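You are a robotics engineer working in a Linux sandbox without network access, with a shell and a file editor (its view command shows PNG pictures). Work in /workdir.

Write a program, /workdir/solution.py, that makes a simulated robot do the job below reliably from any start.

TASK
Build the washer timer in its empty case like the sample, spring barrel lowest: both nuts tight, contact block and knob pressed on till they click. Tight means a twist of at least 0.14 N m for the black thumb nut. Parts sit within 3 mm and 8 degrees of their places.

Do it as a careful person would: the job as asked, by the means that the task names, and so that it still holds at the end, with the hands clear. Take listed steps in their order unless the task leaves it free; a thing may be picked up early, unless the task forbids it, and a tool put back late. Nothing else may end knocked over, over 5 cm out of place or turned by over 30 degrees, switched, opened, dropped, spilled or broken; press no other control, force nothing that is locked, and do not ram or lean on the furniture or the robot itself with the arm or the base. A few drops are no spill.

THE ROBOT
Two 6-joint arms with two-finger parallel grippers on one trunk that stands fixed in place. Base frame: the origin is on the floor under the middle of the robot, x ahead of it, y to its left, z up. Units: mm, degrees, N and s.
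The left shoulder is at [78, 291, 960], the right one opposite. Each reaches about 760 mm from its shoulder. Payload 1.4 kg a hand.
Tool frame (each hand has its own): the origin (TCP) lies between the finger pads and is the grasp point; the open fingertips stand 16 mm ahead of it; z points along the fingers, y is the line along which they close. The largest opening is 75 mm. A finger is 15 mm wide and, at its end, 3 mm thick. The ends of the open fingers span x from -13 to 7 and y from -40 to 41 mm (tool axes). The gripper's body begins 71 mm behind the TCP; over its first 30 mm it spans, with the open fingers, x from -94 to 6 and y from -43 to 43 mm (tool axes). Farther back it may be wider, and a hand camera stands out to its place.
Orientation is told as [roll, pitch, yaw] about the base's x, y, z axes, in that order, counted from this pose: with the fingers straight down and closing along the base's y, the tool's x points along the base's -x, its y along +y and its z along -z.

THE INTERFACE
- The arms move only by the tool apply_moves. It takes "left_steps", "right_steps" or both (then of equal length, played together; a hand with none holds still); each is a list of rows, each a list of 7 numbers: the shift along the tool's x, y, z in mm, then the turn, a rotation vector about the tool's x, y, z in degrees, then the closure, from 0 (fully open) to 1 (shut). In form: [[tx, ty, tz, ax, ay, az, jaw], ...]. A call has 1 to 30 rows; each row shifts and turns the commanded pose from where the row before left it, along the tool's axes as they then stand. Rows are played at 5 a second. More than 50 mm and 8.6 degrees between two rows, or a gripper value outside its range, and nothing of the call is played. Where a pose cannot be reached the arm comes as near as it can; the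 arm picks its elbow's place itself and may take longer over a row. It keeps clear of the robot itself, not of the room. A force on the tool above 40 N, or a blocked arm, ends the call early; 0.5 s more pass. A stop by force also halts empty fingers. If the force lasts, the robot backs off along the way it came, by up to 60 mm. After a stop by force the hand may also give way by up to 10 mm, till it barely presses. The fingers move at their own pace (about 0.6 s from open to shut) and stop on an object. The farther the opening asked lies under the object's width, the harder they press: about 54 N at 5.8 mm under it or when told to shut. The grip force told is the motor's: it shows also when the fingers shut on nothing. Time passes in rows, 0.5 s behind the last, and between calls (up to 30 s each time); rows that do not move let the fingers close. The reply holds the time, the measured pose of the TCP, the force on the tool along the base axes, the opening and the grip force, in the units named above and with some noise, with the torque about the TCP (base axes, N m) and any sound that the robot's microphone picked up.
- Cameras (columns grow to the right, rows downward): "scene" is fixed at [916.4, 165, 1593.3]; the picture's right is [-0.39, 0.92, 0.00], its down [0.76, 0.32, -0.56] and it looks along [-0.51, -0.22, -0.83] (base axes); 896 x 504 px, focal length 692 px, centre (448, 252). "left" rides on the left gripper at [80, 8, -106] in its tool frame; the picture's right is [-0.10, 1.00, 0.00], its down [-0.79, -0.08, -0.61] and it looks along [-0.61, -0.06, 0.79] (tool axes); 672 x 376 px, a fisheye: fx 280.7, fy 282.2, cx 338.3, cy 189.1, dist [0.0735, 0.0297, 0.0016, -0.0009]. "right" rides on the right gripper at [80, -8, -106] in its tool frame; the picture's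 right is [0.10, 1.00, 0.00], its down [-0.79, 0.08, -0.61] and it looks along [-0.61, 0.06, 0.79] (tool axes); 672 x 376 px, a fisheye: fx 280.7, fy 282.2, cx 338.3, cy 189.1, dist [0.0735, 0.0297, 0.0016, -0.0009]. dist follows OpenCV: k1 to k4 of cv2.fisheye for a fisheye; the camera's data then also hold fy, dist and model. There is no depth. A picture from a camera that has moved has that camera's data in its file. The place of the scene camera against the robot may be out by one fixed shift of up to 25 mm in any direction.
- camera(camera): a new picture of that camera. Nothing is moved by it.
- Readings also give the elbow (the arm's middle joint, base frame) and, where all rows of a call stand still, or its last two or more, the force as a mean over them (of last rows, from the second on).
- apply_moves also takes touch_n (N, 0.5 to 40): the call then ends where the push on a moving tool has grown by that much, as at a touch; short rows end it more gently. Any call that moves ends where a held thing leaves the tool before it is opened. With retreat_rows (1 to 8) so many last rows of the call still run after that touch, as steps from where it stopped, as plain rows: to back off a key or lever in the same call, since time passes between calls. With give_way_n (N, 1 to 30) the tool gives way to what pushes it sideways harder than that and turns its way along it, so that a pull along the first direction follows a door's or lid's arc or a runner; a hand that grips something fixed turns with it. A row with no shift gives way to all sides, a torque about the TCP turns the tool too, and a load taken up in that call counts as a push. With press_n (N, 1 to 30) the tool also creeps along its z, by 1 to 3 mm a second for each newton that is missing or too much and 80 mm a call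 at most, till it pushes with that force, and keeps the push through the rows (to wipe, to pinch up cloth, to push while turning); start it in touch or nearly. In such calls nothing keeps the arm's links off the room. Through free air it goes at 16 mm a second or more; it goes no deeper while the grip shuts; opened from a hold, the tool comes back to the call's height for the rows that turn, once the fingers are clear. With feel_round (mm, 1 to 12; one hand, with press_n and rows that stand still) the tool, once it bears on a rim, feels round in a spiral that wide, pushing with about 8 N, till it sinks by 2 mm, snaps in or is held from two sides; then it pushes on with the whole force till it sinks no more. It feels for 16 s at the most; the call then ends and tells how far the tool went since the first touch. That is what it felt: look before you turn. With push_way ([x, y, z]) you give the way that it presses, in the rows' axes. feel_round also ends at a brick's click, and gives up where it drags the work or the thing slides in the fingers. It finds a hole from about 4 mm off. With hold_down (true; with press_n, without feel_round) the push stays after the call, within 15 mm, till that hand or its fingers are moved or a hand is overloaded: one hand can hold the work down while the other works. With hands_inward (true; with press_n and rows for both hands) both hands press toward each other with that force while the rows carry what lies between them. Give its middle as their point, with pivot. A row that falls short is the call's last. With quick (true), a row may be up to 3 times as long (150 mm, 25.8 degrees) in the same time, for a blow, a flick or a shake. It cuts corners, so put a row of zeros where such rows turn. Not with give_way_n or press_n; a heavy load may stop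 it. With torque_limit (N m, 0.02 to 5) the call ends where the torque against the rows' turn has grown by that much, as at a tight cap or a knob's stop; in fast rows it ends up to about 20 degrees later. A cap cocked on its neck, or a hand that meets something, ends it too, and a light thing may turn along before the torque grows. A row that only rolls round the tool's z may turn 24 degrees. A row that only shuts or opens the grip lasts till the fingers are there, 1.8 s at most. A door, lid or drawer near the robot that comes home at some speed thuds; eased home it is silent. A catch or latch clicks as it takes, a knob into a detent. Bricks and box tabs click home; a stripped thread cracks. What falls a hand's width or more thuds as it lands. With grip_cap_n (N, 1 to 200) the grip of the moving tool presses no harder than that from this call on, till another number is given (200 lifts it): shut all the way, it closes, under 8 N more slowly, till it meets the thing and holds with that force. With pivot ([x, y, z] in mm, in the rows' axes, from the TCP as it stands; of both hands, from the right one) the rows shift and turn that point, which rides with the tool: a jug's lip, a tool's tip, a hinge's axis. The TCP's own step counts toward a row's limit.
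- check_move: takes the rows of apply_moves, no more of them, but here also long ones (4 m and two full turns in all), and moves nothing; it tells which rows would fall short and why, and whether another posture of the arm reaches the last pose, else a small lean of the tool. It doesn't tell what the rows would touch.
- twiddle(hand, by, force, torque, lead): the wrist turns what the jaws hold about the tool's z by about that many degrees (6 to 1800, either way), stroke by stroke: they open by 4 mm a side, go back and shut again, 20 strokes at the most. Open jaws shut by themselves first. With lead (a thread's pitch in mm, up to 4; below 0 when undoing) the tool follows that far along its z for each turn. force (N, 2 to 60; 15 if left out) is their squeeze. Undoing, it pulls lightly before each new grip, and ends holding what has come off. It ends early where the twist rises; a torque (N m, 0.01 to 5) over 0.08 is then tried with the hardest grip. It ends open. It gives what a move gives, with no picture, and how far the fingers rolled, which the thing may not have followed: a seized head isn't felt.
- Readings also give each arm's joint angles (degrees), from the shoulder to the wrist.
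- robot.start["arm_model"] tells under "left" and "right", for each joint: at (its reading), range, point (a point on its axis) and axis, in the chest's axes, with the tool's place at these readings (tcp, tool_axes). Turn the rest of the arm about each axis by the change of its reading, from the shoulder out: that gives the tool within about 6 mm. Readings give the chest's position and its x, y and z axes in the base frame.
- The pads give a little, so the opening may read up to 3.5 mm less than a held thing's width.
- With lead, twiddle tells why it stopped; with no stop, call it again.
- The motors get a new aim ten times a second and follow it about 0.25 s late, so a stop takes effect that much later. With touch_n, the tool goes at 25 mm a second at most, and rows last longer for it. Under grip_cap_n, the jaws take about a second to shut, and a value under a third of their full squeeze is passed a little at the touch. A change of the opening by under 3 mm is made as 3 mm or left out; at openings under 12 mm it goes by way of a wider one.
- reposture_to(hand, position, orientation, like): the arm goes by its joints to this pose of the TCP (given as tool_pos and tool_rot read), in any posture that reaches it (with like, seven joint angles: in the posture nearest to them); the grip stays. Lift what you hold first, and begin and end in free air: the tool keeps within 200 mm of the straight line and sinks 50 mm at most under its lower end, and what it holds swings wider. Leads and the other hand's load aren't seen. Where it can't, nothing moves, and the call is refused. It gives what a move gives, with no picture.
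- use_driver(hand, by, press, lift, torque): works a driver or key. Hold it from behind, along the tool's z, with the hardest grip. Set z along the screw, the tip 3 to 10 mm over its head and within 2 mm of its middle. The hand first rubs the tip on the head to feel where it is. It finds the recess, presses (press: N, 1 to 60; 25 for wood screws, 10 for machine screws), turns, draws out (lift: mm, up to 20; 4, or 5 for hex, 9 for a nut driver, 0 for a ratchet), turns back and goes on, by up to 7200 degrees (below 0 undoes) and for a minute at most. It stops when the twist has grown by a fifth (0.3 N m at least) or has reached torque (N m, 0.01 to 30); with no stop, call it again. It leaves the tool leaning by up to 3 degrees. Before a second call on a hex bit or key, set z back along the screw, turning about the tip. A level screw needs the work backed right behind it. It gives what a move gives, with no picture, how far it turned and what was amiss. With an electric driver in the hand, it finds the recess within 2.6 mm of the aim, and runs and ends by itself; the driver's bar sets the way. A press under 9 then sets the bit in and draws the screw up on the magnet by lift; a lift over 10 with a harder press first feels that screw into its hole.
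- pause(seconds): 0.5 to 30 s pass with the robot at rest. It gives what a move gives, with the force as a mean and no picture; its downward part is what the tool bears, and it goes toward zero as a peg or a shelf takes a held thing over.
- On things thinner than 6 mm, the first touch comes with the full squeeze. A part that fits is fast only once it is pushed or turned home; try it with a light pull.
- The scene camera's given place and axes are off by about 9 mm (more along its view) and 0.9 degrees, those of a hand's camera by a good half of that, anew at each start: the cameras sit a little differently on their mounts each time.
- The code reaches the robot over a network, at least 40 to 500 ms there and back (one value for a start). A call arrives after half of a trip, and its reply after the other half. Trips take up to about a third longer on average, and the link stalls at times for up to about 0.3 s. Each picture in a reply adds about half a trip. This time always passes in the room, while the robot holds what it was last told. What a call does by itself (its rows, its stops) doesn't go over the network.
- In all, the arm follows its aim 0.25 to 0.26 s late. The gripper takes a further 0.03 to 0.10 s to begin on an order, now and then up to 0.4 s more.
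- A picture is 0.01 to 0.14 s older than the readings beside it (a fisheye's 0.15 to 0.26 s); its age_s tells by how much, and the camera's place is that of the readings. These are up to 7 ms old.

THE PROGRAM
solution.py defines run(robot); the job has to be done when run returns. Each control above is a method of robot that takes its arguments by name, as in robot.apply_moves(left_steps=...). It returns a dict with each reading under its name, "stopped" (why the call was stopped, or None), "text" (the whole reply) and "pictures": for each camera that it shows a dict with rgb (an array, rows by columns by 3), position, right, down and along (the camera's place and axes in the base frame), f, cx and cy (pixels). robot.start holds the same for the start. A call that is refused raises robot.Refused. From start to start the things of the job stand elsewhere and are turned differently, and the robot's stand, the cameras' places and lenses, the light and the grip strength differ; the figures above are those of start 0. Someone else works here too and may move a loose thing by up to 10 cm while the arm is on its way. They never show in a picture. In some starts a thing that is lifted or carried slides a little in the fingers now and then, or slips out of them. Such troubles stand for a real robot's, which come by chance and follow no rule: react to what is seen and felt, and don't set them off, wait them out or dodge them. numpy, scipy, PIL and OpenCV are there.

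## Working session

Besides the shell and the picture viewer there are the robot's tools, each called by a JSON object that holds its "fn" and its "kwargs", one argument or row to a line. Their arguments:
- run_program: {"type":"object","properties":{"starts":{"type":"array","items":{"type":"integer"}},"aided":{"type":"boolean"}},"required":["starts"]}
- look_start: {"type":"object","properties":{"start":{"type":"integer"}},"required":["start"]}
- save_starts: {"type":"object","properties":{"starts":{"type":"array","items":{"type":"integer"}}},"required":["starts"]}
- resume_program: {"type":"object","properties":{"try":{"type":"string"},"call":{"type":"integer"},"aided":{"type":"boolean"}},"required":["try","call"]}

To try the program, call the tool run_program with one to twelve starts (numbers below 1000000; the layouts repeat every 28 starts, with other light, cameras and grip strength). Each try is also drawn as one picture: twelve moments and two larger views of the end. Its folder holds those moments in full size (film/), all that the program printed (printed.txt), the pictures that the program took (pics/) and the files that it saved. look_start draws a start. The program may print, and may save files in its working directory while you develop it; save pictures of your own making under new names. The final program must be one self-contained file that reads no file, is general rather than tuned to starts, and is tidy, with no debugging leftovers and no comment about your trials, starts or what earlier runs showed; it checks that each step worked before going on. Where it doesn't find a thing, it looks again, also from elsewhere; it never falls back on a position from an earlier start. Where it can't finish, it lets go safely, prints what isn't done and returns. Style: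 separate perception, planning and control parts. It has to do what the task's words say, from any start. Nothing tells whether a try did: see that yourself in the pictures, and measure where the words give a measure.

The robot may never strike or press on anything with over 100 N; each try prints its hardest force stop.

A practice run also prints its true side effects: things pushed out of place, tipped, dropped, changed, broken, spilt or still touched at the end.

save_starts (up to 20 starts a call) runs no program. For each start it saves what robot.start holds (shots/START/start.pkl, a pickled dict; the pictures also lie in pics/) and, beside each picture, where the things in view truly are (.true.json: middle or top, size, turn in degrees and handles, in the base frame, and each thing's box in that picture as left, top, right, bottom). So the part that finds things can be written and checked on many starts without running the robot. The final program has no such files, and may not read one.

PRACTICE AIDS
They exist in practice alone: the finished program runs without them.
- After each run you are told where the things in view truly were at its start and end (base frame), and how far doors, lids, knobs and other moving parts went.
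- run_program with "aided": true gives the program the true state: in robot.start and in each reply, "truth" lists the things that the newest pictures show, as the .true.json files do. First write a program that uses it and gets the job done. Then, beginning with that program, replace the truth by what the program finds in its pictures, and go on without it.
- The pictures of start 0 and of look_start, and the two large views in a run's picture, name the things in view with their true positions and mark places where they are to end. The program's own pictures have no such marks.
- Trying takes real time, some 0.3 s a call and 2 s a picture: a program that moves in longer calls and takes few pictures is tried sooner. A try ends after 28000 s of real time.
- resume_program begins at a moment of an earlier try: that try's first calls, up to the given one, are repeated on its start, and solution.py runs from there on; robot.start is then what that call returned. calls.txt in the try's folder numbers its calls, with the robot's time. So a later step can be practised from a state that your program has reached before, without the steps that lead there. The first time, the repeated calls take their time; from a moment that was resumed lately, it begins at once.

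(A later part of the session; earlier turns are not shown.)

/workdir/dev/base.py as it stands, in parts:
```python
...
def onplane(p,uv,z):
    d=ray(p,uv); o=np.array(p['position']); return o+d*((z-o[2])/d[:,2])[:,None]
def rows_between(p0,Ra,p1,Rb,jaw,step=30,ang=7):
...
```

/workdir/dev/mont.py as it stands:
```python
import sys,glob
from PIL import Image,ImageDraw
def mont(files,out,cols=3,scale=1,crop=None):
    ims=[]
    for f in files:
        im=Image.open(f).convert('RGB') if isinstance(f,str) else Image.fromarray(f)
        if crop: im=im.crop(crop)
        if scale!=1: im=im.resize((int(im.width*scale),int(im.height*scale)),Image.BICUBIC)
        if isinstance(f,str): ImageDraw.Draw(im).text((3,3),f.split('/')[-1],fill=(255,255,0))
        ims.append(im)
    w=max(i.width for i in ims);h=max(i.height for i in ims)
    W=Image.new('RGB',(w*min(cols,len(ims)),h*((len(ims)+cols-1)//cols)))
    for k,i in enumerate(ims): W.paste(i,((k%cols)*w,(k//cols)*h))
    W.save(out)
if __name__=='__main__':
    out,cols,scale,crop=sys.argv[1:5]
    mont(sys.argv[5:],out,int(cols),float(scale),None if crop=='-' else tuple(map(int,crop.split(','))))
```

View /workdir/v/a.png

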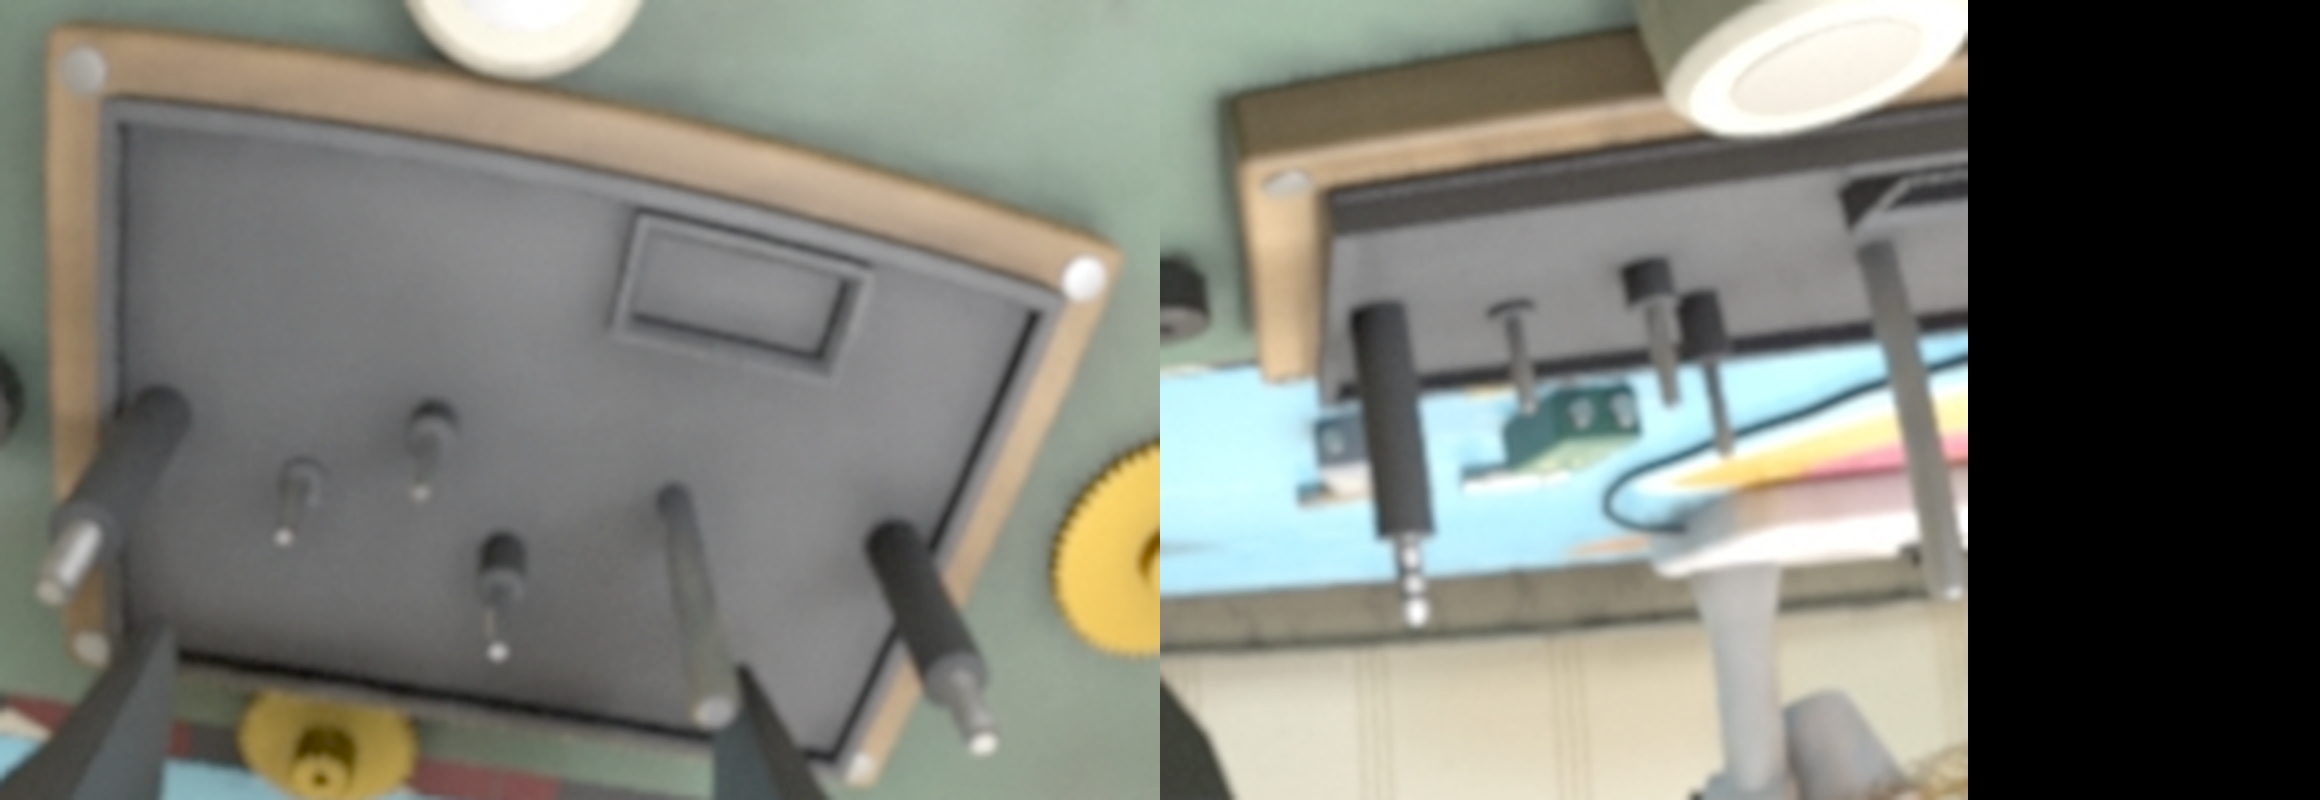

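```bash
cd /workdir; cat > dev/eng.py <<'E'
import numpy as np, cv2
from scipy.spatial.transform import Rotation as Rot

def frame(R=None,p=(0,0,0)):
    T=np.eye(4); T[:3,3]=p
    if R is not None: T[:3,:3]=R
    return T
def inv(T): return frame(T[:3,:3].T,-T[:3,:3].T@T[:3,3])
def apply(T,P): return np.asarray(P,float)@T[:3,:3].T+T[:3,3]
def turn(v): return cv2.Rodrigues(np.radians(np.asarray(v,float)))[0]
def rotvec(R): return Rot.from_matrix(R).as_rotvec(degrees=True)
def nudge(x,c=(0,0,0)):
    R=turn(x[3:]); return frame(R,np.asarray(x[:3])+c-R@np.asarray(c,float))
def unit(v): return v/np.maximum(np.linalg.norm(v,axis=-1,keepdims=True),1e-9)

class Picture:
    def __init__(s,d):
        s.rgb=d['rgb']; s.img=d['rgb'].astype(np.float32)/255
        s.f=np.array([d['f'],d.get('fy',d['f'])]); s.c=np.array([d['cx'],d['cy']])+OFF
        s.k=np.array(d['dist']) if d.get('model')=='fisheye' else None
        s.told=frame(Rot.from_matrix(np.array([d['right'],d['down'],d['along']]).T).as_matrix(),d['position'])
        s.h,s.w=s.img.shape[:2]
    def project(s,X):
        if s.k is None: return X[...,:2]/np.maximum(X[...,2:],1e-3)*s.f+s.c
        r=np.hypot(X[...,0],X[...,1]); t=np.minimum(np.arctan2(r,X[...,2]),1.5); t2=t*t; k=s.k
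        td=t*(1+t2*(k[0]+t2*(k[1]+t2*(k[2]+t2*k[3]))))
        return X[...,:2]*(td/np.maximum(r,1e-9))[...,None]*s.f+s.c
    def rays(s,uv):
        m=(np.asarray(uv,float)-s.c)/s.f
        if s.k is None: return unit(np.concatenate([m,np.ones_like(m[...,:1])],-1))
        td=np.linalg.norm(m,axis=-1,keepdims=True); g=np.linspace(0,1.5,1501); k=s.k
        t=np.interp(td,g*(1+g**2*(k[0]+g**2*(k[1]+g**2*(k[2]+g**2*k[3])))),g)
        return np.concatenate([m*np.sin(t)/np.maximum(td,1e-9),np.cos(t)],-1)
    def sample(s,uv,img=None):
        uv=uv.astype(np.float32)
        return cv2.remap(s.img if img is None else img,uv[...,0],uv[...,1],cv2.INTER_CUBIC,borderMode=cv2.BORDER_REPLICATE)
    def inside(s,uv,m=4):
        return (uv[...,0]>m)&(uv[...,0]<s.w-1-m)&(uv[...,1]>m)&(uv[...,1]<s.h-1-m)
OFF=-0.5

class Shape:
    """boxes: (x0,x1,y0,y1,z0,z1,mat); cyls: (x,y,r,z0,z1,mat)"""
    def __init__(s,boxes=(),cyls=(),step=3.0,counts=None):
        s.B=np.array([b[:6] for b in boxes],float).reshape(-1,6); s.C=np.array([c[:5] for c in cyls],float).reshape(-1,5)
        s.mat=[b[6] for b in boxes]+[c[5] for c in cyls]
        P=[];Tn=[];I=[]; s.counts=[]
        def num(x):
            n=max(2,int(x)) if counts is None else counts[len(s.counts)]
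            s.counts.append(n); return (np.arange(n)+.5)/n
        for i,b in enumerate(s.B):
            lim=b.reshape(3,2)
            for a in range(3):
                u=num((lim[a,1]-lim[a,0])/(step if lim[a,1]-lim[a,0]<200 else 3*step)); o=[k for k in range(3) if k!=a]
                for m in (0,1):
                    for n in (0,1):
                        p=np.zeros((len(u),3)); p[:,a]=lim[a,0]+u*(lim[a,1]-lim[a,0]); p[:,o[0]]=lim[o[0],m]; p[:,o[1]]=lim[o[1],n]
                        P.append(p); Tn.append(np.tile(np.eye(3)[a],(len(u),1))); I+= [i]*len(u)
        s.side=[]
        for i,(x,y,r,z0,z1) in enumerate(s.C):
            a=2*np.pi*num(max(12,2*np.pi*r/step))
            for z in (z0,z1):
                P.append(np.c_[x+r*np.cos(a),y+r*np.sin(a),z+0*a]); Tn.append(np.c_[-np.sin(a),np.cos(a),0*a]); I+=[i+len(s.B)]*len(a)
            for u in num((z1-z0)/step*1.5):
                s.side+= [(x,y,r,z0+u*(z1-z0),sg,i+len(s.B)) for sg in (-1,1)]
        s.P=np.vstack(P); s.T=np.vstack(Tn); s.side=np.array(s.side).reshape(-1,6)
        s.I=np.r_[I,s.side[:,5]].astype(int)
    def points(s,eye):
        x,y,r,z,sg,_=s.side.T
        a=np.arctan2(eye[1]-y,eye[0]-x)+sg*np.arccos(np.minimum(r/np.hypot(eye[0]-x,eye[1]-y),1))
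        return np.vstack([s.P,np.c_[x+r*np.cos(a),y+r*np.sin(a),z]]),np.vstack([s.T,np.tile([0,0,1.],(len(x),1))])
    def cast(s,eye,D):
        """distance, primitive, face (0/1 x,y sides, 2 top/bottom)"""
        iD=1/np.where(np.abs(D)<1e-9,1e-9,D); n=len(D)
        best=np.full(n,np.inf); prim=np.full(n,-1); face=np.zeros(n,int)
        for i,b in enumerate(s.B):
            a=(b[0::2]-eye)*iD; c=(b[1::2]-eye)*iD; lo=np.minimum(a,c); t=lo.max(1)
            hit=(t<np.maximum(a,c).min(1))&(t>0)&(t<best)
            best[hit]=t[hit]; prim[hit]=i; face[hit]=lo[hit].argmax(1)
        A=np.maximum(D[:,0]**2+D[:,1]**2,1e-12)
        for i,(x,y,r,z0,z1) in enumerate(s.C):
            ox,oy=eye[0]-x,eye[1]-y; b=(ox*D[:,0]+oy*D[:,1])/A; disc=b*b-(ox*ox+oy*oy-r*r)/A
            k=np.flatnonzero(disc>0); q=np.sqrt(disc[k]); za=(z0-eye[2])*iD[k,2]; zb=(z1-eye[2])*iD[k,2]; zl=np.minimum(za,zb)
            t=np.maximum(-b[k]-q,zl); hit=(t<np.minimum(-b[k]+q,np.maximum(za,zb)))&(t>0)&(t<best[k])
            k=k[hit]; best[k]=t[hit]; prim[k]=i+len(s.B); face[k]=np.where(t[hit]==zl[hit],2,0)
        return best,prim,face

COL=dict(wood=(.68,.52,.35),tray=(.30,.30,.31),mat=(.40,.50,.40),steel=(.55,.55,.55),screw=(.7,.7,.7))
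def contour(pic,T,shape,mask=None,width=2.0):
    """T: object->camera. visible edge points"""
    eye=inv(T)[:3,3]; P,Tn=shape.points(eye)
    X=apply(T,P); uv=pic.project(X); tg=pic.project(X+0.1*Tn@T[:3,:3].T)-uv
    ok=pic.inside(uv)&(X[:,2]>10)
    k=np.flatnonzero(ok)
    if mask is not None: k=k[mask[np.round(uv[k,1]).astype(int),np.round(uv[k,0]).astype(int)]==0]
    d=np.linalg.norm(P[k]-eye,axis=1); t,_,_=shape.cast(eye,(P[k]-eye)/d[:,None]); k=k[t>d-0.3]
    uv=uv[k]; tl=np.linalg.norm(tg[k],axis=1); tg=unit(tg[k]); nr=np.c_[-tg[:,1],tg[:,0]]
    offs=np.array([-width,-.25,.25,width])
    D=pic.rays(uv[:,None]+offs[:,None]*nr[:,None]).reshape(-1,3)@T[:3,:3]
    _,prim,face=shape.cast(eye,D); names=np.array(shape.mat+['none'])
    m=names[prim].reshape(-1,4); face=np.where(prim<0,2,face).reshape(-1,4); prim=prim.reshape(-1,4)
    return dict(k=k,P=P[k],uv=uv,n=nr,t=tg,m=m,face=face,prim=prim,tl=tl*10)
def subset(c,sel): return {a:b[sel] for a,b in c.items()}
def profiles(pic,c,reach,img=None):
    x=np.arange(-reach-2,reach+2.01,0.5)
    g=c['uv'][:,None]+x[None,:,None]*c['n'][:,None]
    return x,sum(pic.sample(g+o*c['t'][:,None],img) for o in (-1,0,1))/3
E
cat > dev/casem.py <<'E'
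from eng import *
par0=dict(wx=57,wy=82,wz=10,tx=47,ty=72,rimz=7,rimt=2.5,fz=2.,sx=51,sy=76,sr=3.,sz=1.,
 lx=0,ly=61,rx=0,ry=-61,pr=5,pz=40,str=2.5,stz=14,
 mx=0,my=28,mr=3,mz=55, ax=8,ay=-38,az=1,bx=-5,by=-18,bz=6,cx=14,cy=-5,cz=11,br=4,pinr=1.4,pinh=13,
 kx=-35,ky=28,kwx=8.5,kwy=16.5,kt=2,kz=7, mx0=-140,mx1=75,my0=-290,my1=290,sdx=0,sdy=-190,
 tox=0,toy=0)
def case_shape(p,counts=None,sample=True):
    g=type('P',(),p); w=g.wz; f=w+g.fz
    B=[(g.mx0,g.mx1,g.my0,g.my1,-3,0,'mat')]; C=[]
    def one(dx,dy):
        B.append((dx-g.wx,dx+g.wx,dy-g.wy,dy+g.wy,0,w,'wood'))
        x,y=dx+g.tox,dy+g.toy
        B.extend([(x-g.tx,x+g.tx,y-g.ty,y+g.ty,w,f,'tray'),
        (x-g.tx,x-g.tx+g.rimt,y-g.ty,y+g.ty,w,w+g.rimz,'tray'),(x+g.tx-g.rimt,x+g.tx,y-g.ty,y+g.ty,w,w+g.rimz,'tray'),
        (x-g.tx,x+g.tx,y-g.ty,y-g.ty+g.rimt,w,w+g.rimz,'tray'),(x-g.tx,x+g.tx,y+g.ty-g.rimt,y+g.ty,w,w+g.rimz,'tray')])
        for a in (-1,1):
            for b in (-1,1): C.append((dx+a*g.sx,dy+b*g.sy,g.sr,w,w+g.sz,'screw'))
    one(0,0)
    x,y=g.kx,g.ky
    B+=[(x-g.kwx,x-g.kwx+g.kt,y-g.kwy,y+g.kwy,f,f+g.kz,'tray'),(x+g.kwx-g.kt,x+g.kwx,y-g.kwy,y+g.kwy,f,f+g.kz,'tray'),
        (x-g.kwx,x+g.kwx,y-g.kwy,y-g.kwy+g.kt,f,f+g.kz,'tray'),(x-g.kwx,x+g.kwx,y+g.kwy-g.kt,y+g.kwy,f,f+g.kz,'tray')]
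    for x,y in ((g.lx,g.ly),(g.rx,g.ry)): C+=[(x,y,g.pr,f,f+g.pz,'tray'),(x,y,g.str,f+g.pz,f+g.pz+g.stz,'steel')]
    C.append((g.mx,g.my,g.mr,f,f+g.mz,'steel'))
    for x,y,z in ((g.ax,g.ay,g.az),(g.bx,g.by,g.bz),(g.cx,g.cy,g.cz)): C+=[(x,y,g.br,f,f+z,'tray'),(x,y,g.pinr,f+z,f+z+g.pinh,'steel')]
    if sample: one(g.sdx,g.sdy)
    return Shape(B,C,counts=counts)
def overlay(pic,c,scale=3,box=None,col=(255,0,0),im=None,g=0.7):
    box=box or (0,0,pic.w,pic.h)
    if im is None: im=cv2.resize((255*pic.img[box[1]:box[3],box[0]:box[2]]**g).astype(np.uint8),None,fx=scale,fy=scale,interpolation=cv2.INTER_CUBIC)
    for u in c:
        q=(u-box[:2]+.5)*scale-.5
        cv2.circle(im,(int(round(q[0]*16)),int(round(q[1]*16))),14,col,-1,cv2.LINE_AA,4)
    return im
E
python3 - <<'E'
import sys; sys.path.insert(0,'dev')
from casem import *
import pickle
from scipy.optimize import least_squares
np.set_printoptions(suppress=True,precision=2,linewidth=200)
L=pickle.load(open('runs/004_start8/log.pkl','rb')); pics=[Picture(e['p']) for e in L['log'] if e['kind']=='pic']
# hand-picked points in 007 (index2) and 025 (index 9)
A=lambda x,y:np.array([210+x/4-.5,y/4-.5]); Bq=lambda x,y:np.array([470+(x-1160)/4-.5,90+y/4-.5])
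pa=dict(s1=A(84,70),s2=A(1083,279),s3=A(91,649),s4=A(857,767),a=A(283,536),b=A(421,491),c=A(498,652),m=A(713,710),l=A(984,742),r=A(50,588))
pb=dict(s1=Bq(1286,184),a=Bq(1527,409),b=Bq(1670,403),c=Bq(1727,456),m=Bq(1951,593),r=Bq(1416,613))
sx,sy=51,76
S=dict(s1=(-sx,-sy,11),s2=(-sx,sy,11),s3=(sx,-sy,11),s4=(sx,sy,11))
C0=frame(None,(388,-300,738))
def res(x):
    T=inv(nudge(x[:6],pics[2].told[:3,3])@pics[2].told)@C0
    return np.concatenate([pics[2].project(apply(T,np.array(S[k])*[x[6],1,1]))-pa[k] for k in S])
o=least_squares(res,[0,0,0,0,0,0,1]); print(o.x,o.fun)
x=o.x;Tc=inv(C0)@nudge(x[:6],pics[2].told[:3,3])@pics[2].told
base=dict(a=A(300,482),b=A(433,422),c=A(503,553),m=A(675,500),l=A(890,540),r=A(162,412),k1=A(637,208),k2=A(875,268),k3=A(610,330),k4=A(835,378))
for k,u in base.items():
    d=Tc[:3,:3]@pics[2].rays(u); e=Tc[:3,3]; z=12 if k[0]!='k' else 19; p=e+d*(z-e[2])/d[2]
    s=''
    if k in pa:
        d=Tc[:3,:3]@pics[2].rays(pa[k]); t=np.dot(p[:2]-e[:2],d[:2])/np.dot(d[:2],d[:2]); s=e+t*d
    print(k,p,s)
for k,u,z in [('w1',A(52,25),10),('w2',A(1122,250),10),('t1',A(100,100),17),('t2',A(1065,295),17)]:
    d=Tc[:3,:3]@pics[2].rays(u); e=Tc[:3,3]; print(k,e+d*(z-e[2])/d[2])
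p=pickle.load(open('shots/8/start.pkl','rb'))['pictures']['scene']; sc=Picture(p)
for u in [(167,320),(583,273),(640,413),(143,482),(222,418),(395,392)]:
    d=sc.told[:3,:3]@sc.rays(np.array(u,float)); e=sc.told[:3,3]; print(e+d*(738-e[2])/d[2])
E
```

```text
[-14.62 -10.34   3.4   -0.61  -2.44   4.88   1.  ] [ 0.01  0.01  0.01 -0.01 -0.01 -0.   -0.01  0.  ]
a [  9.51 -38.57  12.  ] [  9.58 -38.28  29.7 ]
b [ -4.86 -18.46  12.  ] [ -4.86 -18.56  35.78]
c [16.77 -3.15 12.  ] [16.82 -3.46 40.93]
m [ 1.12 22.91 12.  ] [ 1.63 21.88 67.34]
l [ 0.27 61.71 12.  ] [ 0.68 61.3  65.51]
r [  0.46 -62.11  12.  ] [  0.33 -62.35  65.02]
k1 [-45.65   4.12  19.  ] 
k2 [-45.37  39.67  19.  ] 
k3 [-27.42   4.54  19.  ] 
k4 [-27.72  39.48  19.  ] 
w1 [-57.   -81.31  10.  ]
w2 [-57.34  80.96  10.  ]
t1 [-48.39 -71.5   17.  ]
t2 [-49.12  70.83  17.  ]
[ 227.7  -595.25  738.  ]
[225.1  -9.3 738. ]
[467.18 -11.72 738.  ]
[ 470.13 -587.46  738.  ]
[ 398.51 -508.03  738.  ]
[ 392.32 -300.04  738.  ]
```

```bash
cd /workdir; cat >> dev/eng.py <<'E'

GAMMA=1.0
def expected(c):
    col=np.array([[COL.get(m,(np.nan,)*3) for m in row[1:3]] for row in c['m']]).reshape(-1,2,3)
    return col*np.where(c['face'][:,1:3]==2,1,0.5)[...,None]
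def measure(pic,c,reach):
    x,pr=profiles(pic,c,reach,pic.img**GAMMA if GAMMA!=1 else None)
    g=pr[:,4:]-pr[:,:-4]; x=x[2:-2]
    e=expected(c); d=e[:,1]-e[:,0]
    shiny=np.isin(c['m'][:,1:3],['steel','screw','none']).any(1)
    d[shiny]=1; w=unit(d-0.7*d.mean(1,keepdims=True))
    s=np.where(shiny[:,None],np.linalg.norm(g,axis=2),np.einsum('nkc,nc->nk',g,w))
    peak=(s[:,1:-1]>=s[:,:-2])&(s[:,1:-1]>s[:,2:])
    rank=np.where(peak,np.sqrt(np.maximum(s[:,1:-1],0))*np.exp(-.5*(x[1:-1]/reach)**2),0)
    i=rank.argmax(1)+1; n=np.arange(len(i)); a,b,cc=s[n,i-1],s[n,i],s[n,i+1]
    off=x[i]+0.25*np.clip((a-cc)/np.minimum(a-2*b+cc,-1e-9),-1,1)
    lum=np.log((pr[n,np.minimum(i+4,pr.shape[1]-1)].mean(1)+.02)/(pr[n,i].mean(1)+.02).clip(1e-3))
    return off,np.where(rank.max(1)>0,b,0),lum
def usable(c,strict=True):
    m,f=c['m'],c['face']
    edge=(m[:,1]!=m[:,2])|((f[:,1]==2)!=(f[:,2]==2))
    wide=((m[:,0]==m[:,1])&(m[:,2]==m[:,3]))
    same=((f[:,0]==2)==(f[:,1]==2))&((f[:,2]==2)==(f[:,3]==2))
    wood=(m[:,1]=='wood')!=(m[:,2]=='wood')
    return edge&wide&(same|(wood&(not strict)))&(c['tl']>0.25)
def jacobian(pic,T,c):
    X=apply(T,c['P']); J=np.stack([(pic.project(X+1e-3*a)-c['uv'])*1e3 for a in np.eye(3)],-1)
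    g=np.einsum('ni,nij->nj',c['n'],J)
    return np.c_[g,np.cross(X,g)*np.pi/180]
def track(pic,T,shape,mask,reaches=(8,5,3,2,1.5),woodonly=2):
    for it,reach in enumerate(reaches):
        c=contour(pic,T,shape,mask); c=subset(c,usable(c,strict=it>=woodonly))
        if it<woodonly: c=subset(c,(c['m'][:,1]=='wood')!=(c['m'][:,2]=='wood'))
        off,st,_=measure(pic,c,reach); J=jacobian(pic,T,c); w0=np.clip(st/0.08,0,1)**2
        x=np.zeros(6)
        for sc in np.geomspace(reach,max(0.3,reach/6),8):
            w=w0/(1+((off-J@x)/sc)**2)**2
            x=np.linalg.solve(J.T@(J*w[:,None])+0.02*np.eye(6),J.T@(w*off))
        T=nudge(x)@T
    r=off-J@x
    return T,dict(c=c,r=r,w=w,good=float((w0*(np.abs(r)<0.6)).sum()/len(r)),n=len(r),H=J.T@(J*w[:,None]))
def coarse(pic,T,shape,mask,span=7):
    a=np.log((pic.img[...,0]+.03)/(pic.img[...,1]+.03)); b=np.log((pic.img[...,1]+.03)/(pic.img[...,2]+.03))
    wood=(np.exp(-.5*(((a-.3)/.13)**2+((b-.38)/.17)**2))*(pic.img.max(2)>.12)).astype(np.float32)
    c=contour(pic,T,shape,None); c=subset(c,(c['m'][:,1]=='wood')!=(c['m'][:,2]=='wood'))
    sg=np.where(c['m'][:,2]=='wood',1,-1)[:,None]*c['n']; X=apply(T,c['P'][::3]); sg=sg[::3]
    best=np.zeros(6)
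    rng=np.random.default_rng(0)
    for blur,k in ((4,1),(3,.4),(2,.15)):
        wb=cv2.GaussianBlur(wood,(0,0),blur)
        xs=best+rng.normal(size=(1500,6))*np.array([6,6,6,span/2,span/2,span/2])*k; xs[0]=best
        Rm=Rot.from_rotvec(xs[:,3:],degrees=True).as_matrix()
        uv=pic.project(np.einsum('kij,nj->kni',Rm,X)+xs[:,None,:3])
        sc=((pic.sample(uv+sg*2,wb)-pic.sample(uv-sg*(2+blur),wb))*pic.inside(uv)).sum(1)
        best=xs[sc.argmax()]
    return nudge(best)@T
E
cat >> dev/casem.py <<'E'
def open_mask(pic,side):
    m=np.zeros((pic.h,pic.w),np.uint8)
    sh=0
    P=np.array([(255,145),(262,200),(255,280),(312,285),(312,315),(378,315),(383,200),(388,158),(405,165),(440,222),(500,283),(490,376),(150,376),(118,285),(160,235),(225,175)])
    if side=='left': P=np.c_[652-P[:,0],P[:,1]]
    cv2.fillPoly(m,[P.astype(np.int32)],1); m=cv2.dilate(m,np.ones((13,13),np.uint8))
    yy,xx=np.mgrid[:pic.h,:pic.w]; m[np.hypot(xx-pic.c[0],yy-pic.c[1])>330]=1
    return m
E
cat > dev/fit1.py <<'E'
import sys; sys.path.insert(0,'dev')
from casem import *
from mont import mont
import pickle,time
np.set_printoptions(suppress=True,precision=2,linewidth=200)
par=dict(par0); par.update(wx=57,wy=81,tx=49,ty=71,kx=-36.5,ky=22,kwx=9,kwy=17.6,my=22,mx=0,ly=62,ry=-62,ax=9.5,ay=-38.3,bx=-5,by=-18.5,cx=16.8,cy=-3.3,pinh=16,az=1.5,bz=7,cz=12.5,mx0=-163,mx1=77,my0=-290,my1=290,sdx=0,sdy=-200)
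sh=case_shape(par)
out=[];ims=[]
for run,C0 in (('005_start8',(390,-300,738)),('004_start8',(390,-300,738)),('005_start24',(390,-300,738)),('005_start17',(490,-100,738))):
    L=pickle.load(open(f'runs/{run}/log.pkl','rb'))
    for i,e in enumerate([e for e in L['log'] if e['kind']=='pic']):
        if e['c']!='right' or (run=='005_start17' and i%4): continue
        pic=Picture(e['p']); m=open_mask(pic,'right'); T0=inv(pic.told)@frame(None,C0); t=time.time()
        try:
            T=coarse(pic,T0,sh,m); T,f=track(pic,T,sh,m)
        except Exception as ex: print(run,i,'fail',ex); continue
        E=frame(None,C0)@inv(T)
        print(run,i,'n',f['n'],'good %.2f'%f['good'],E[:3,3]-pic.told[:3,3],rotvec(E[:3,:3]@pic.told[:3,:3].T),'%.2f'%(time.time()-t))
        out.append(dict(run=run,i=i,p=e['p'],r=e['r'],T=T,good=f['good'],C0=C0))
        if run=='004_start8' and i in(2,9): ims.append(overlay(pic,f['c']['uv'],2,(0,0,672,260)))
pickle.dump((par,out),open('dev/fit1.pkl','wb')); mont(ims,'v/a.png',1)
E
python3 dev/fit1.py
```

```text
005_start8 0 n 1299 good 0.30 [-16.76 -13.28   0.11] [ 0.66 -3.3   3.65] 0.37
005_start8 1 n 1361 good 0.24 [-17.3  -18.34   3.07] [ 2.21 -3.51  3.67] 0.33
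005_start8 2 n 1609 good 0.26 [-11.14 -18.37   0.44] [ 1.98 -1.51  4.1 ] 0.36
005_start8 3 n 1197 good 0.24 [-23.44  -6.08  -3.32] [-0.16 -5.83  2.98] 0.32
005_start8 4 n 849 good 0.35 [-12.1  -21.03  -2.23] [ 2.16 -3.2   4.46] 0.25
005_start8 5 n 681 good 0.55 [ -7.68 -13.42   8.85] [-0.54 -3.13  4.62] 0.19
005_start8 6 n 708 good 0.48 [ -5.08 -11.93  11.29] [ 0.01 -3.34  4.63] 0.15
005_start8 7 n 737 good 0.53 [ -9.66 -13.37   6.61] [-2.16 -4.6   4.48] 0.16
005_start8 8 n 920 good 0.39 [-12.22 -16.36  -0.48] [-0.4  -3.04  4.4 ] 0.20
005_start8 9 n 530 good 0.14 [ 3.23 -4.82  6.83] [-1.34  0.42 -2.05] 0.13
005_start8 10 n 1121 good 0.37 [-26.03 -15.61   4.86] [ 0.71 -3.1   4.94] 0.28
005_start8 11 n 850 good 0.39 [-13.43  -2.58   9.39] [ 0.07 -1.05  5.42] 0.32
005_start8 12 n 835 good 0.29 [ 3.54 -9.87 12.75] [1.46 0.26 2.52] 0.28
005_start8 13 n 908 good 0.32 [-3.75 -6.26  7.01] [-0.26 -0.39  2.99] 0.34
005_start8 14 n 331 good 0.13 [-2.64 -0.8  -4.62] [-5.15 -0.35 -2.35] 0.12
005_start8 15 n 528 good 0.07 [-19.57   6.35   2.58] [-2.37  6.26 -2.25] 0.13
004_start8 0 n 1169 good 0.27 [-21.24 -10.48  -0.93] [-0.01 -4.14  3.16] 0.38
004_start8 1 n 1453 good 0.22 [-21.99 -12.31  -2.1 ] [ 0.52 -4.92  3.14] 0.35
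004_start8 2 n 1237 good 0.19 [ -9.23 -15.59   2.86] [ 1.66 -0.58  2.94] 0.34
004_start8 3 n 858 good 0.32 [ -8.11 -19.45  -3.49] [ 3.16 -2.96  3.76] 0.23
004_start8 4 n 823 good 0.32 [-8.82 -9.2  -2.28] [-2.95 -2.45  2.25] 0.25
004_start8 5 n 560 good 0.34 [ 3.35 -6.89  6.78] [-0.92  4.16  5.04] 0.25
004_start8 6 n 1191 good 0.31 [-12.09  -9.82 -10.14] [-1.09 -1.1   4.  ] 0.31
004_start8 7 n 916 good 0.32 [-8.66 -4.28 -1.5 ] [-4.09 -0.04  3.33] 0.29
004_start8 8 n 762 good 0.35 [-9.61  3.6  -2.89] [-5.98 -1.51 -0.19] 0.26
004_start8 9 n 885 good 0.38 [-14.62 -10.73   1.66] [-2.95  0.34  3.63] 0.26
004_start8 10 n 515 good 0.23 [ 0.2  -5.41 -1.56] [-2.25  3.33  0.65] 0.18
004_start8 11 n 359 good 0.51 [-13.63  -5.32  -9.21] [-6.69 -4.95  1.26] 0.22
004_start8 12 n 562 good 0.41 [ -8.51 -16.9    0.23] [-0.25 -0.69  5.56] 0.23
004_start8 13 n 468 good 0.38 [  8.13 -16.7   -0.13] [1.09 1.58 5.87] 0.20
004_start8 14 n 650 good 0.30 [ -6.89 -10.88  11.23] [-0.35  1.83  4.27] 0.24
004_start8 15 n 602 good 0.37 [-15.59  -2.58   4.88] [ 0.45 -2.98  3.4 ] 0.23
004_start8 16 n 731 good 0.32 [-6.99  3.58  3.5 ] [ 0.06 -0.71  2.24] 0.24
005_start24 0 n 1066 good 0.32 [ -9.75 -15.39   2.82] [ 1.3  -0.77  0.31] 0.38
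005_start24 1 n 973 good 0.28 [-12.49  -7.9    0.98] [ 0.45 -0.51 -0.82] 0.35
005_start24 2 n 1054 good 0.29 [-11.82  -8.53  -0.01] [ 0.73 -1.15 -0.89] 0.33
005_start24 3 n 893 good 0.32 [ -8.65 -11.18   1.33] [ 0.77 -0.31 -0.91] 0.37
005_start24 4 n 854 good 0.25 [-6.05 -2.89  7.66] [ 0.22  2.67 -1.16] 0.31
005_start24 5 n 1231 good 0.28 [ -0.38 -17.18 -14.3 ] [4.03 0.58 0.62] 0.33
005_start24 6 n 714 good 0.60 [-13.61  -5.56   2.58] [-0.66 -0.02  0.56] 0.22
005_start24 7 n 270 good 0.73 [-9.95 -4.43  2.44] [-0.24  0.96  0.97] 0.16
005_start24 8 n 392 good 0.48 [-8.98 -6.3   1.95] [0.34 1.35 1.01] 0.20
005_start24 9 n 1071 good 0.30 [-12.21 -10.58   1.43] [ 0.41 -0.39 -0.94] 0.37
005_start24 10 n 660 good 0.33 [-26.11  -3.52  -3.76] [-0.15 -2.74 -1.99] 0.28
005_start24 11 n 933 good 0.34 [-17.77   1.41   3.59] [-1.27 -0.38 -1.75] 0.29
005_start24 12 n 712 good 0.42 [ 13.11 -26.    14.07] [2.06 2.94 0.71] 0.19
005_start17 0 n 972 good 0.37 [ -6.37 -21.88  -8.29] [ 2.12 -3.62  2.41] 0.26
005_start17 4 n 945 good 0.47 [ -4.24 -21.72  -6.99] [ 1.28 -3.49  2.91] 0.27
005_start17 8 n 934 good 0.46 [ -3.34 -16.8   -3.2 ] [ 0.71 -2.75  3.01] 0.25
005_start17 12 n 973 good 0.37 [ -6.99 -21.33  -8.09] [ 2.25 -4.04  2.47] 0.26
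005_start17 16 n 991 good 0.41 [ -8.56 -24.06 -11.95] [ 2.59 -4.58  2.64] 0.29
005_start17 20 n 941 good 0.42 [ -3.69 -22.76  -8.93] [ 1.45 -3.8   3.24] 0.26
```

View /workdir/v/a.png

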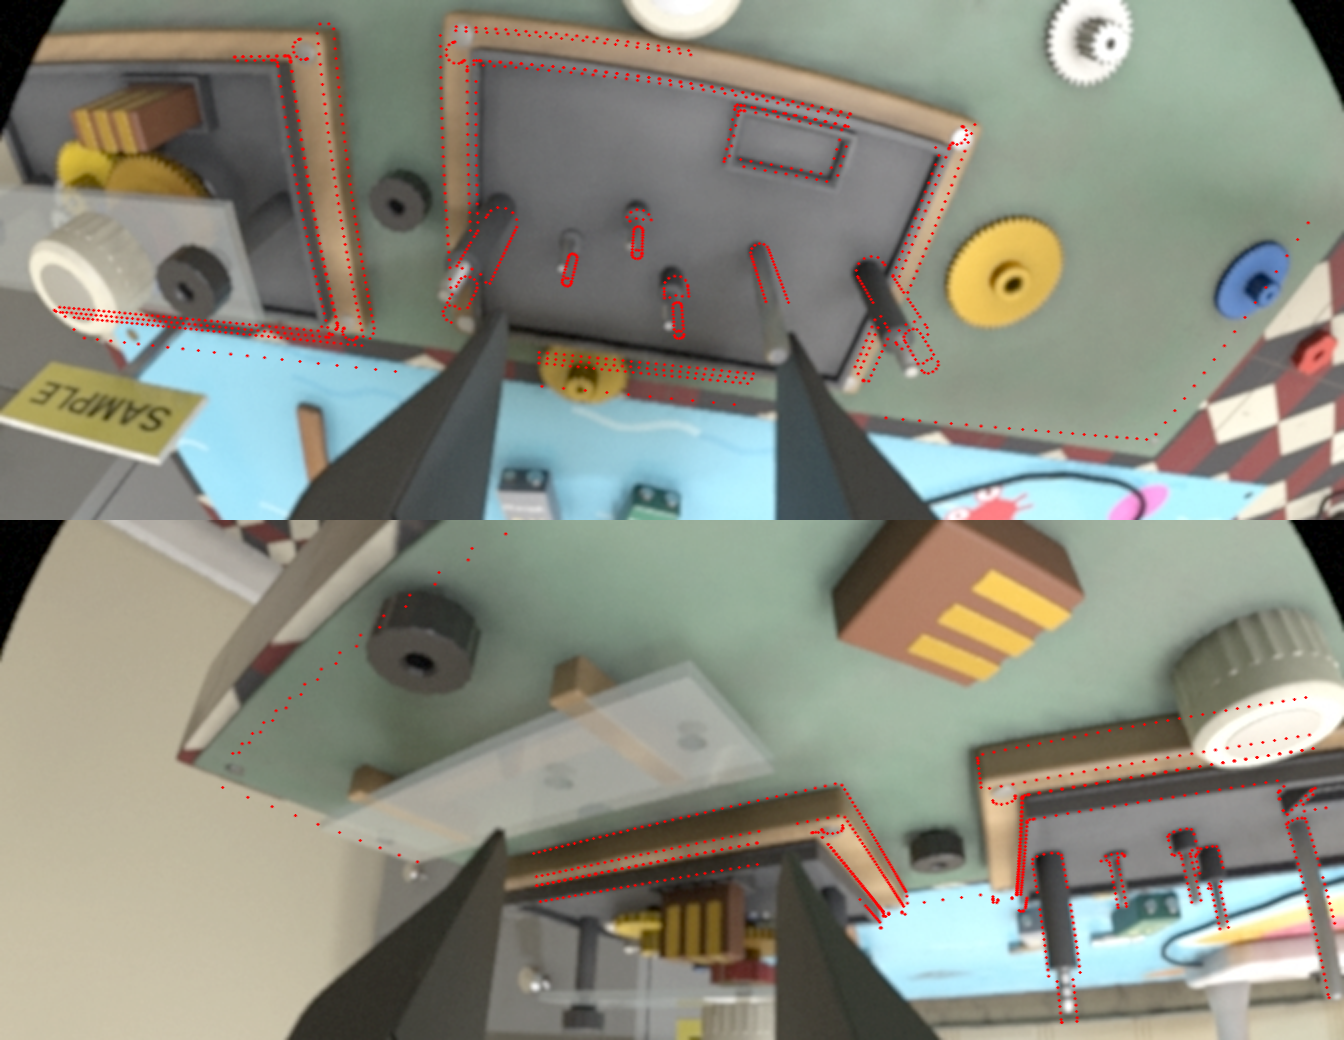

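```bash
cd /workdir; cat > dev/bundle.py <<'E'
import sys; sys.path.insert(0,'dev')
import eng
from casem import *
from mont import mont
import pickle,time
np.set_printoptions(suppress=True,precision=2,linewidth=200)
def bundle(par,views,free,make,reach,prior=0.3,extra=True,sel=None):
    sh=make(par); ds=[make({**par,k:par[k]+0.01},sh.counts) for k in free]
    nf=len(free)+4; H=np.eye(nf)*prior; b=np.zeros(nf); keep=[]; allr=[]
    for v in views:
        pic,T=v['pic'],v['T']; c=contour(pic,T,sh,v['mask']); c=subset(c,usable(c))
        if sel: c=subset(c,sel(c))
        off,st,lum=measure(pic,c,reach); J=jacobian(pic,T,c); eye=inv(T)[:3,3]
        G=J[:,:3]@T[:3,:3]
        Jp=np.stack([np.einsum('ni,ni->n',G,d.points(eye)[0][c['k']]-c['P'])*100 for d in ds],1)
        ex=np.c_[lum,c['n'],np.einsum('ni,ni->n',c['n'],c['uv']-pic.c)/300]*(1 if extra else 0)
        Jp=np.c_[Jp,ex]
        w=np.clip(st/0.08,0,1)**2/(1+(off/max(.4,reach/2.5))**2)**2
        A=np.linalg.inv(J.T@(J*w[:,None])+0.02*np.eye(6)); Bm=J.T@(Jp*w[:,None]); g=J.T@(w*off)
        H+=Jp.T@(Jp*w[:,None])-Bm.T@A@Bm; b+=Jp.T@(w*off)-Bm.T@A@g; keep.append((A,Bm,g)); allr.append(off[st>0.05])
    x=np.linalg.solve(H,b)
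    for v,(A,Bm,g) in zip(views,keep): v['T']=nudge(A@(g-Bm[:,:-4]@x[:-4]))@v['T']
    par=dict(par)
    for k,d in zip(free,x): par[k]+=d
    r=np.concatenate(allr)
    return par,x[-4:],np.median(np.abs(r)),np.sqrt(np.diag(np.linalg.inv(H)))
if __name__=='__main__':
    par,out=pickle.load(open('dev/fit1.pkl','rb'))
    par.update(sdy=-210,mx0=-1000,mx1=1000,my0=-1000,my1=1000)
    V=[]
    for v in out:
        if (v['run'],v['i']) in [('005_start8',i) for i in range(14)]+[('004_start8',i) for i in (0,1,2,3,4,9,10,14,15)]+[('005_start24',0),('005_start17',0)]:
            v['pic']=Picture(v['p']); v['mask']=open_mask(v['pic'],'right'); V.append(v)
    mk=lambda p,c=None:case_shape(p,c,sample=False)
    sh=mk(par)
    for v in V:
        T0=inv(v['pic'].told)@frame(None,(396,-296,738) if '17' not in v['run'] else (496,-96,738))
        v['T'],f=track(v['pic'],coarse(v['pic'],T0,sh,v['mask']),sh,v['mask']); v['good']=f['good']
    print([(v['i'],round(v['good'],2)) for v in V])
    free=[k for k in par if k not in('wy','mx0','mx1','my0','my1','sdx','sdy','tox','toy')]
    for reach in (4,4,3,3,2.5,2,2,2,1.5,1.5):
        par,ex,med,sd=bundle(par,V,free,mk,reach,extra=reach<2.1); print(reach,ex,med)
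    print({k:(round(par[k],2),round(s,2)) for k,s in zip(free,sd)})
    sh=mk(par); ims=[]
    for v in V:
        v['T'],f=track(v['pic'],v['T'],sh,v['mask'],(2,1.5),0); v['good']=f['good']
        if v['run']=='004_start8' and v['i'] in(2,9): ims.append(overlay(v['pic'],f['c']['uv'],3,(210,0,500,200) if v['i']==2 else (470,90,672,290)))
    print([(v['i'],round(v['good'],2)) for v in V]); mont(ims,'v/a.png',2)
    pickle.dump((par,V),open('dev/fit2.pkl','wb'))
E
time python3 dev/bundle.py | sed 's/np.float64//g'
```

```text
[(0, 0.72), (1, 0.64), (2, 0.69), (3, 0.76), (4, 0.53), (5, 0.58), (6, 0.46), (7, 0.55), (8, 0.51), (9, 0.59), (10, 0.55), (11, 0.48), (12, 0.56), (13, 0.55), (0, 0.57), (1, 0.57), (2, 0.62), (3, 0.67), (4, 0.55), (9, 0.24), (10, 0.32), (14, 0.36), (15, 0.52), (0, 0.67), (0, 0.59)]
4 [0. 0. 0. 0.] 0.39162591681082803
4 [0. 0. 0. 0.] 0.2865056069597003
3 [0. 0. 0. 0.] 0.2598638659684362
3 [0. 0. 0. 0.] 0.25236053847679
2.5 [0. 0. 0. 0.] 0.24791440951291363
2 [-0.1  -0.17 -1.32 -0.63] 0.2344303926985166
2 [-0.11 -0.22 -1.34 -0.56] 0.23178712523145809
2 [-0.11 -0.27 -1.29 -0.5 ] 0.22990971927319398
1.5 [-0.1  -0.17 -1.01 -0.38] 0.22316814149251518
1.5 [-0.11 -0.16 -0.91 -0.34] 0.21835585501134352
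{'wx': ((56.89), (0.04)), 'wz': ((12.14), (0.13)), 'tx': ((48.99), (0.04)), 'ty': ((70.52), (0.05)), 'rimz': ((7.48), (0.07)), 'rimt': ((2.77), (0.05)), 'fz': ((3.03), (0.13)), 'sx': ((51.18), (0.06)), 'sy': ((75.58), (0.06)), 'sr': ((3.27), (0.04)), 'sz': ((0.38), (0.14)), 'lx': ((-0.04), (0.07)), 'ly': ((61.26), (0.07)), 'rx': ((-0.18), (0.07)), 'ry': ((-61.21), (0.07)), 'pr': ((4.92), (0.03)), 'pz': ((38.01), (0.15)), 'str': ((1.67), (0.04)), 'stz': ((13.75), (0.13)), 'mx': ((-0.02), (0.06)), 'my': ((22.34), (0.05)), 'mr': ((3.01), (0.03)), 'mz': ((53.49), (0.23)), 'ax': ((8.11), (0.1)), 'ay': ((-37.37), (0.07)), 'az': ((1.49), (0.23)), 'bx': ((-5.61), (0.08)), 'by': ((-17.9), (0.06)), 'bz': ((6.57), (0.18)), 'cx': ((15.63), (0.08)), 'cy': ((-3.13), (0.05)), 'cz': ((11.64), (0.18)), 'br': ((3.93), (0.05)), 'pinr': ((1.19), (0.03)), 'pinh': ((16.46), (0.15)), 'kx': ((-35.82), (0.09)), 'ky': ((22.46), (0.08)), 'kwx': ((9.35), (0.08)), 'kwy': ((17.59), (0.09)), 'kt': ((3.08), (0.14)), 'kz': ((5.76), (0.2))}
[(0, 0.79), (1, 0.8), (2, 0.83), (3, 0.86), (4, 0.61), (5, 0.7), (6, 0.61), (7, 0.63), (8, 0.75), (9, 0.74), (10, 0.68), (11, 0.61), (12, 0.7), (13, 0.67), (0, 0.7), (1, 0.72), (2, 0.86), (3, 0.82), (4, 0.61), (9, 0.25), (10, 0.33), (14, 0.26), (15, 0.67), (0, 0.79), (0, 0.77)]
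real	0m10.424s
user	0m15.041s
sys	0m0.375s
```

View /workdir/v/a.png

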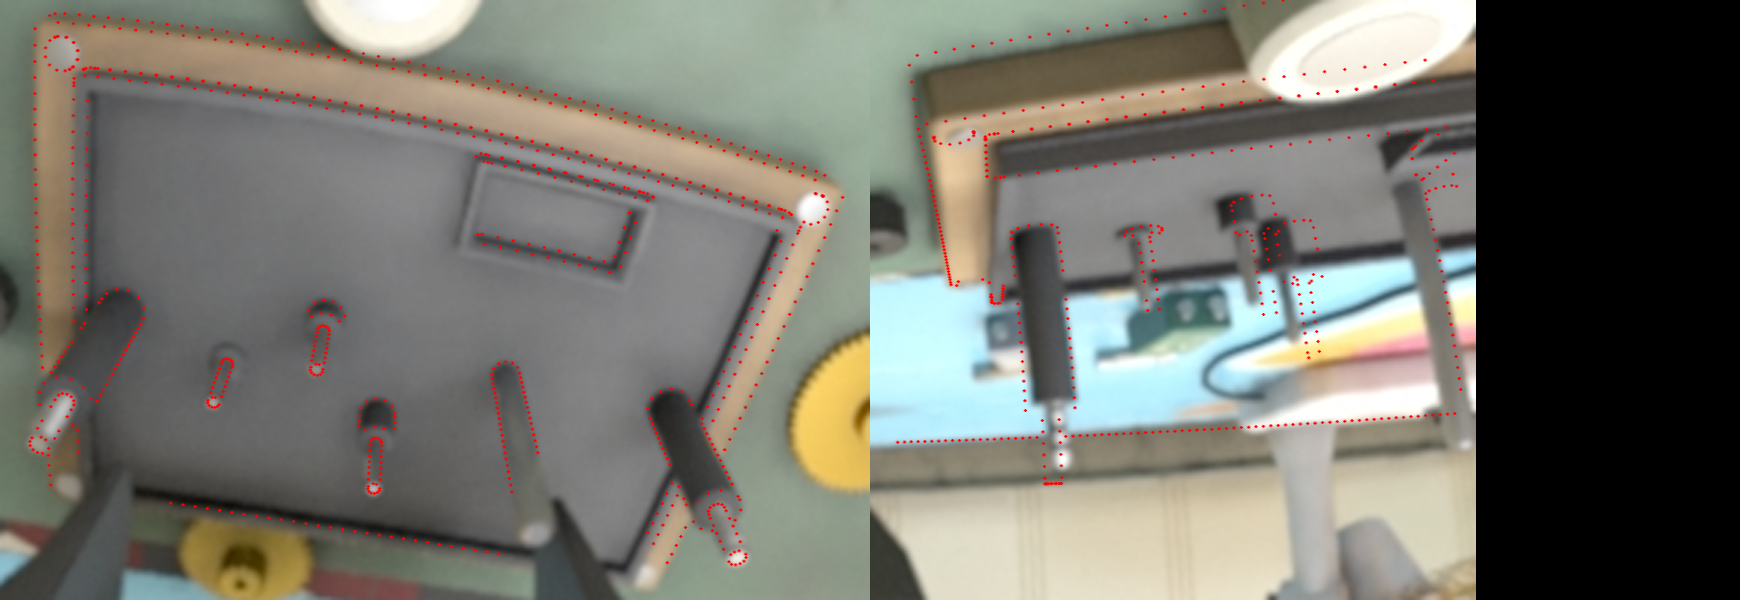

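```bash
cd /workdir; cat >> dev/casem.py <<'E'
COL.update(white=(.85,.85,.83),yellow=(.80,.62,.12),blue=(.20,.32,.62),brass=(.85,.62,.18),red=(.70,.22,.20),black=(.17,.17,.17),cream=(.8,.78,.68),barrel=(.5,.5,.5))
pp=dict(wr=13.5,wh=3,wpr=5.5,yr=16.5,yh=3,ypr=5.5,br_=18.5,bh=3,bpr=5.5,gr=22.5,gh=3,gpr=6,cr=11.5,nr=10,kr=16,kh=18,sr_=19,sh=12,spr=7,ox=396,oy=-296)
def part_cyls(name,x,y,z,g):
    if 'white' in name: return [(x,y,g.wr,z,z+g.wh,'white'),(x,y,g.wpr,z+g.wh,z+14,'white')]
    if 'yellow' in name: return [(x,y,g.yr,z,z+g.yh,'yellow'),(x,y,g.ypr,z+g.yh,z+14,'yellow')]
    if 'blue' in name: return [(x,y,g.br_,z,z+g.bh,'blue'),(x,y,g.bpr,z+g.bh,z+14,'blue')]
    if 'brass' in name: return [(x,y,g.gr,z,z+g.gh,'brass'),(x,y,g.gpr,z+g.gh,z+10,'brass')]
    if 'cam' in name: return [(x,y,g.cr,z,z+8,'red')]
    if 'nut' in name: return [(x,y,g.nr,z,z+12,'black')]
    if 'knob' in name: return [(x,y,g.kr,z,z+g.kh,'cream')]
    if 'barrel' in name: return [(x,y,g.sr_,z,z+g.sh,'barrel'),(x,y,g.spr,z+g.sh,z+17,'barrel')]
    return []
def with_parts(p,truth,counts=None):
    s=case_shape(p); g=type('P',(),p)
    B=[(*b,m) for b,m in zip(s.B,s.mat)]; C=[(*c,m) for c,m in zip(s.C,s.mat[len(B):])]
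    for t in truth: C+=part_cyls(t['name'],t['centre'][0]-g.ox,t['centre'][1]-g.oy,t.get('foot_top_z',[0])[0]-738,g)
    return Shape(B,C,counts=counts)
E
cat > dev/b2.py <<'E'
from bundle import *
par,V=pickle.load(open('dev/fit2.pkl','rb'))
truth=pickle.load(open('runs/005_start8/log.pkl','rb'))['start']['truth']
par.update(pp)
ims=[]
for v in V:
    if (v['run'],v['i']) in [('004_start8',0),('005_start24',0)]:
        # orthophoto
        X,Y=np.meshgrid(np.arange(-200,130,.66),np.arange(-330,380,.66),indexing='ij')
        im=(255*np.clip(v['pic'].sample(v['pic'].project(apply(v['T'],np.stack([X,Y,0*X],-1)))),0,1)**.7).astype(np.uint8)
        for x in range(-200,130,50): cv2.line(im,(0,int((x+200)/.66)),(20,int((x+200)/.66)),(255,0,0)); cv2.putText(im,str(x),(22,int((x+200)/.66)+4),0,.4,(255,0,0))
        for y in range(-300,380,50): cv2.line(im,(int((y+330)/.66),0),(int((y+330)/.66),20),(255,0,0)); cv2.putText(im,str(y),(int((y+330)/.66),32),0,.4,(255,0,0))
        if v['run']=='004_start8':
          for t in truth: cv2.circle(im,(int((t['centre'][1]+296+330)/.66),int((t['centre'][0]-396+200)/.66)),2,(255,0,255),-1)
        ims.append(im)
mont(ims,'v/a.png',1)
E
python3 dev/b2.py
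```

```text
(no output)
```

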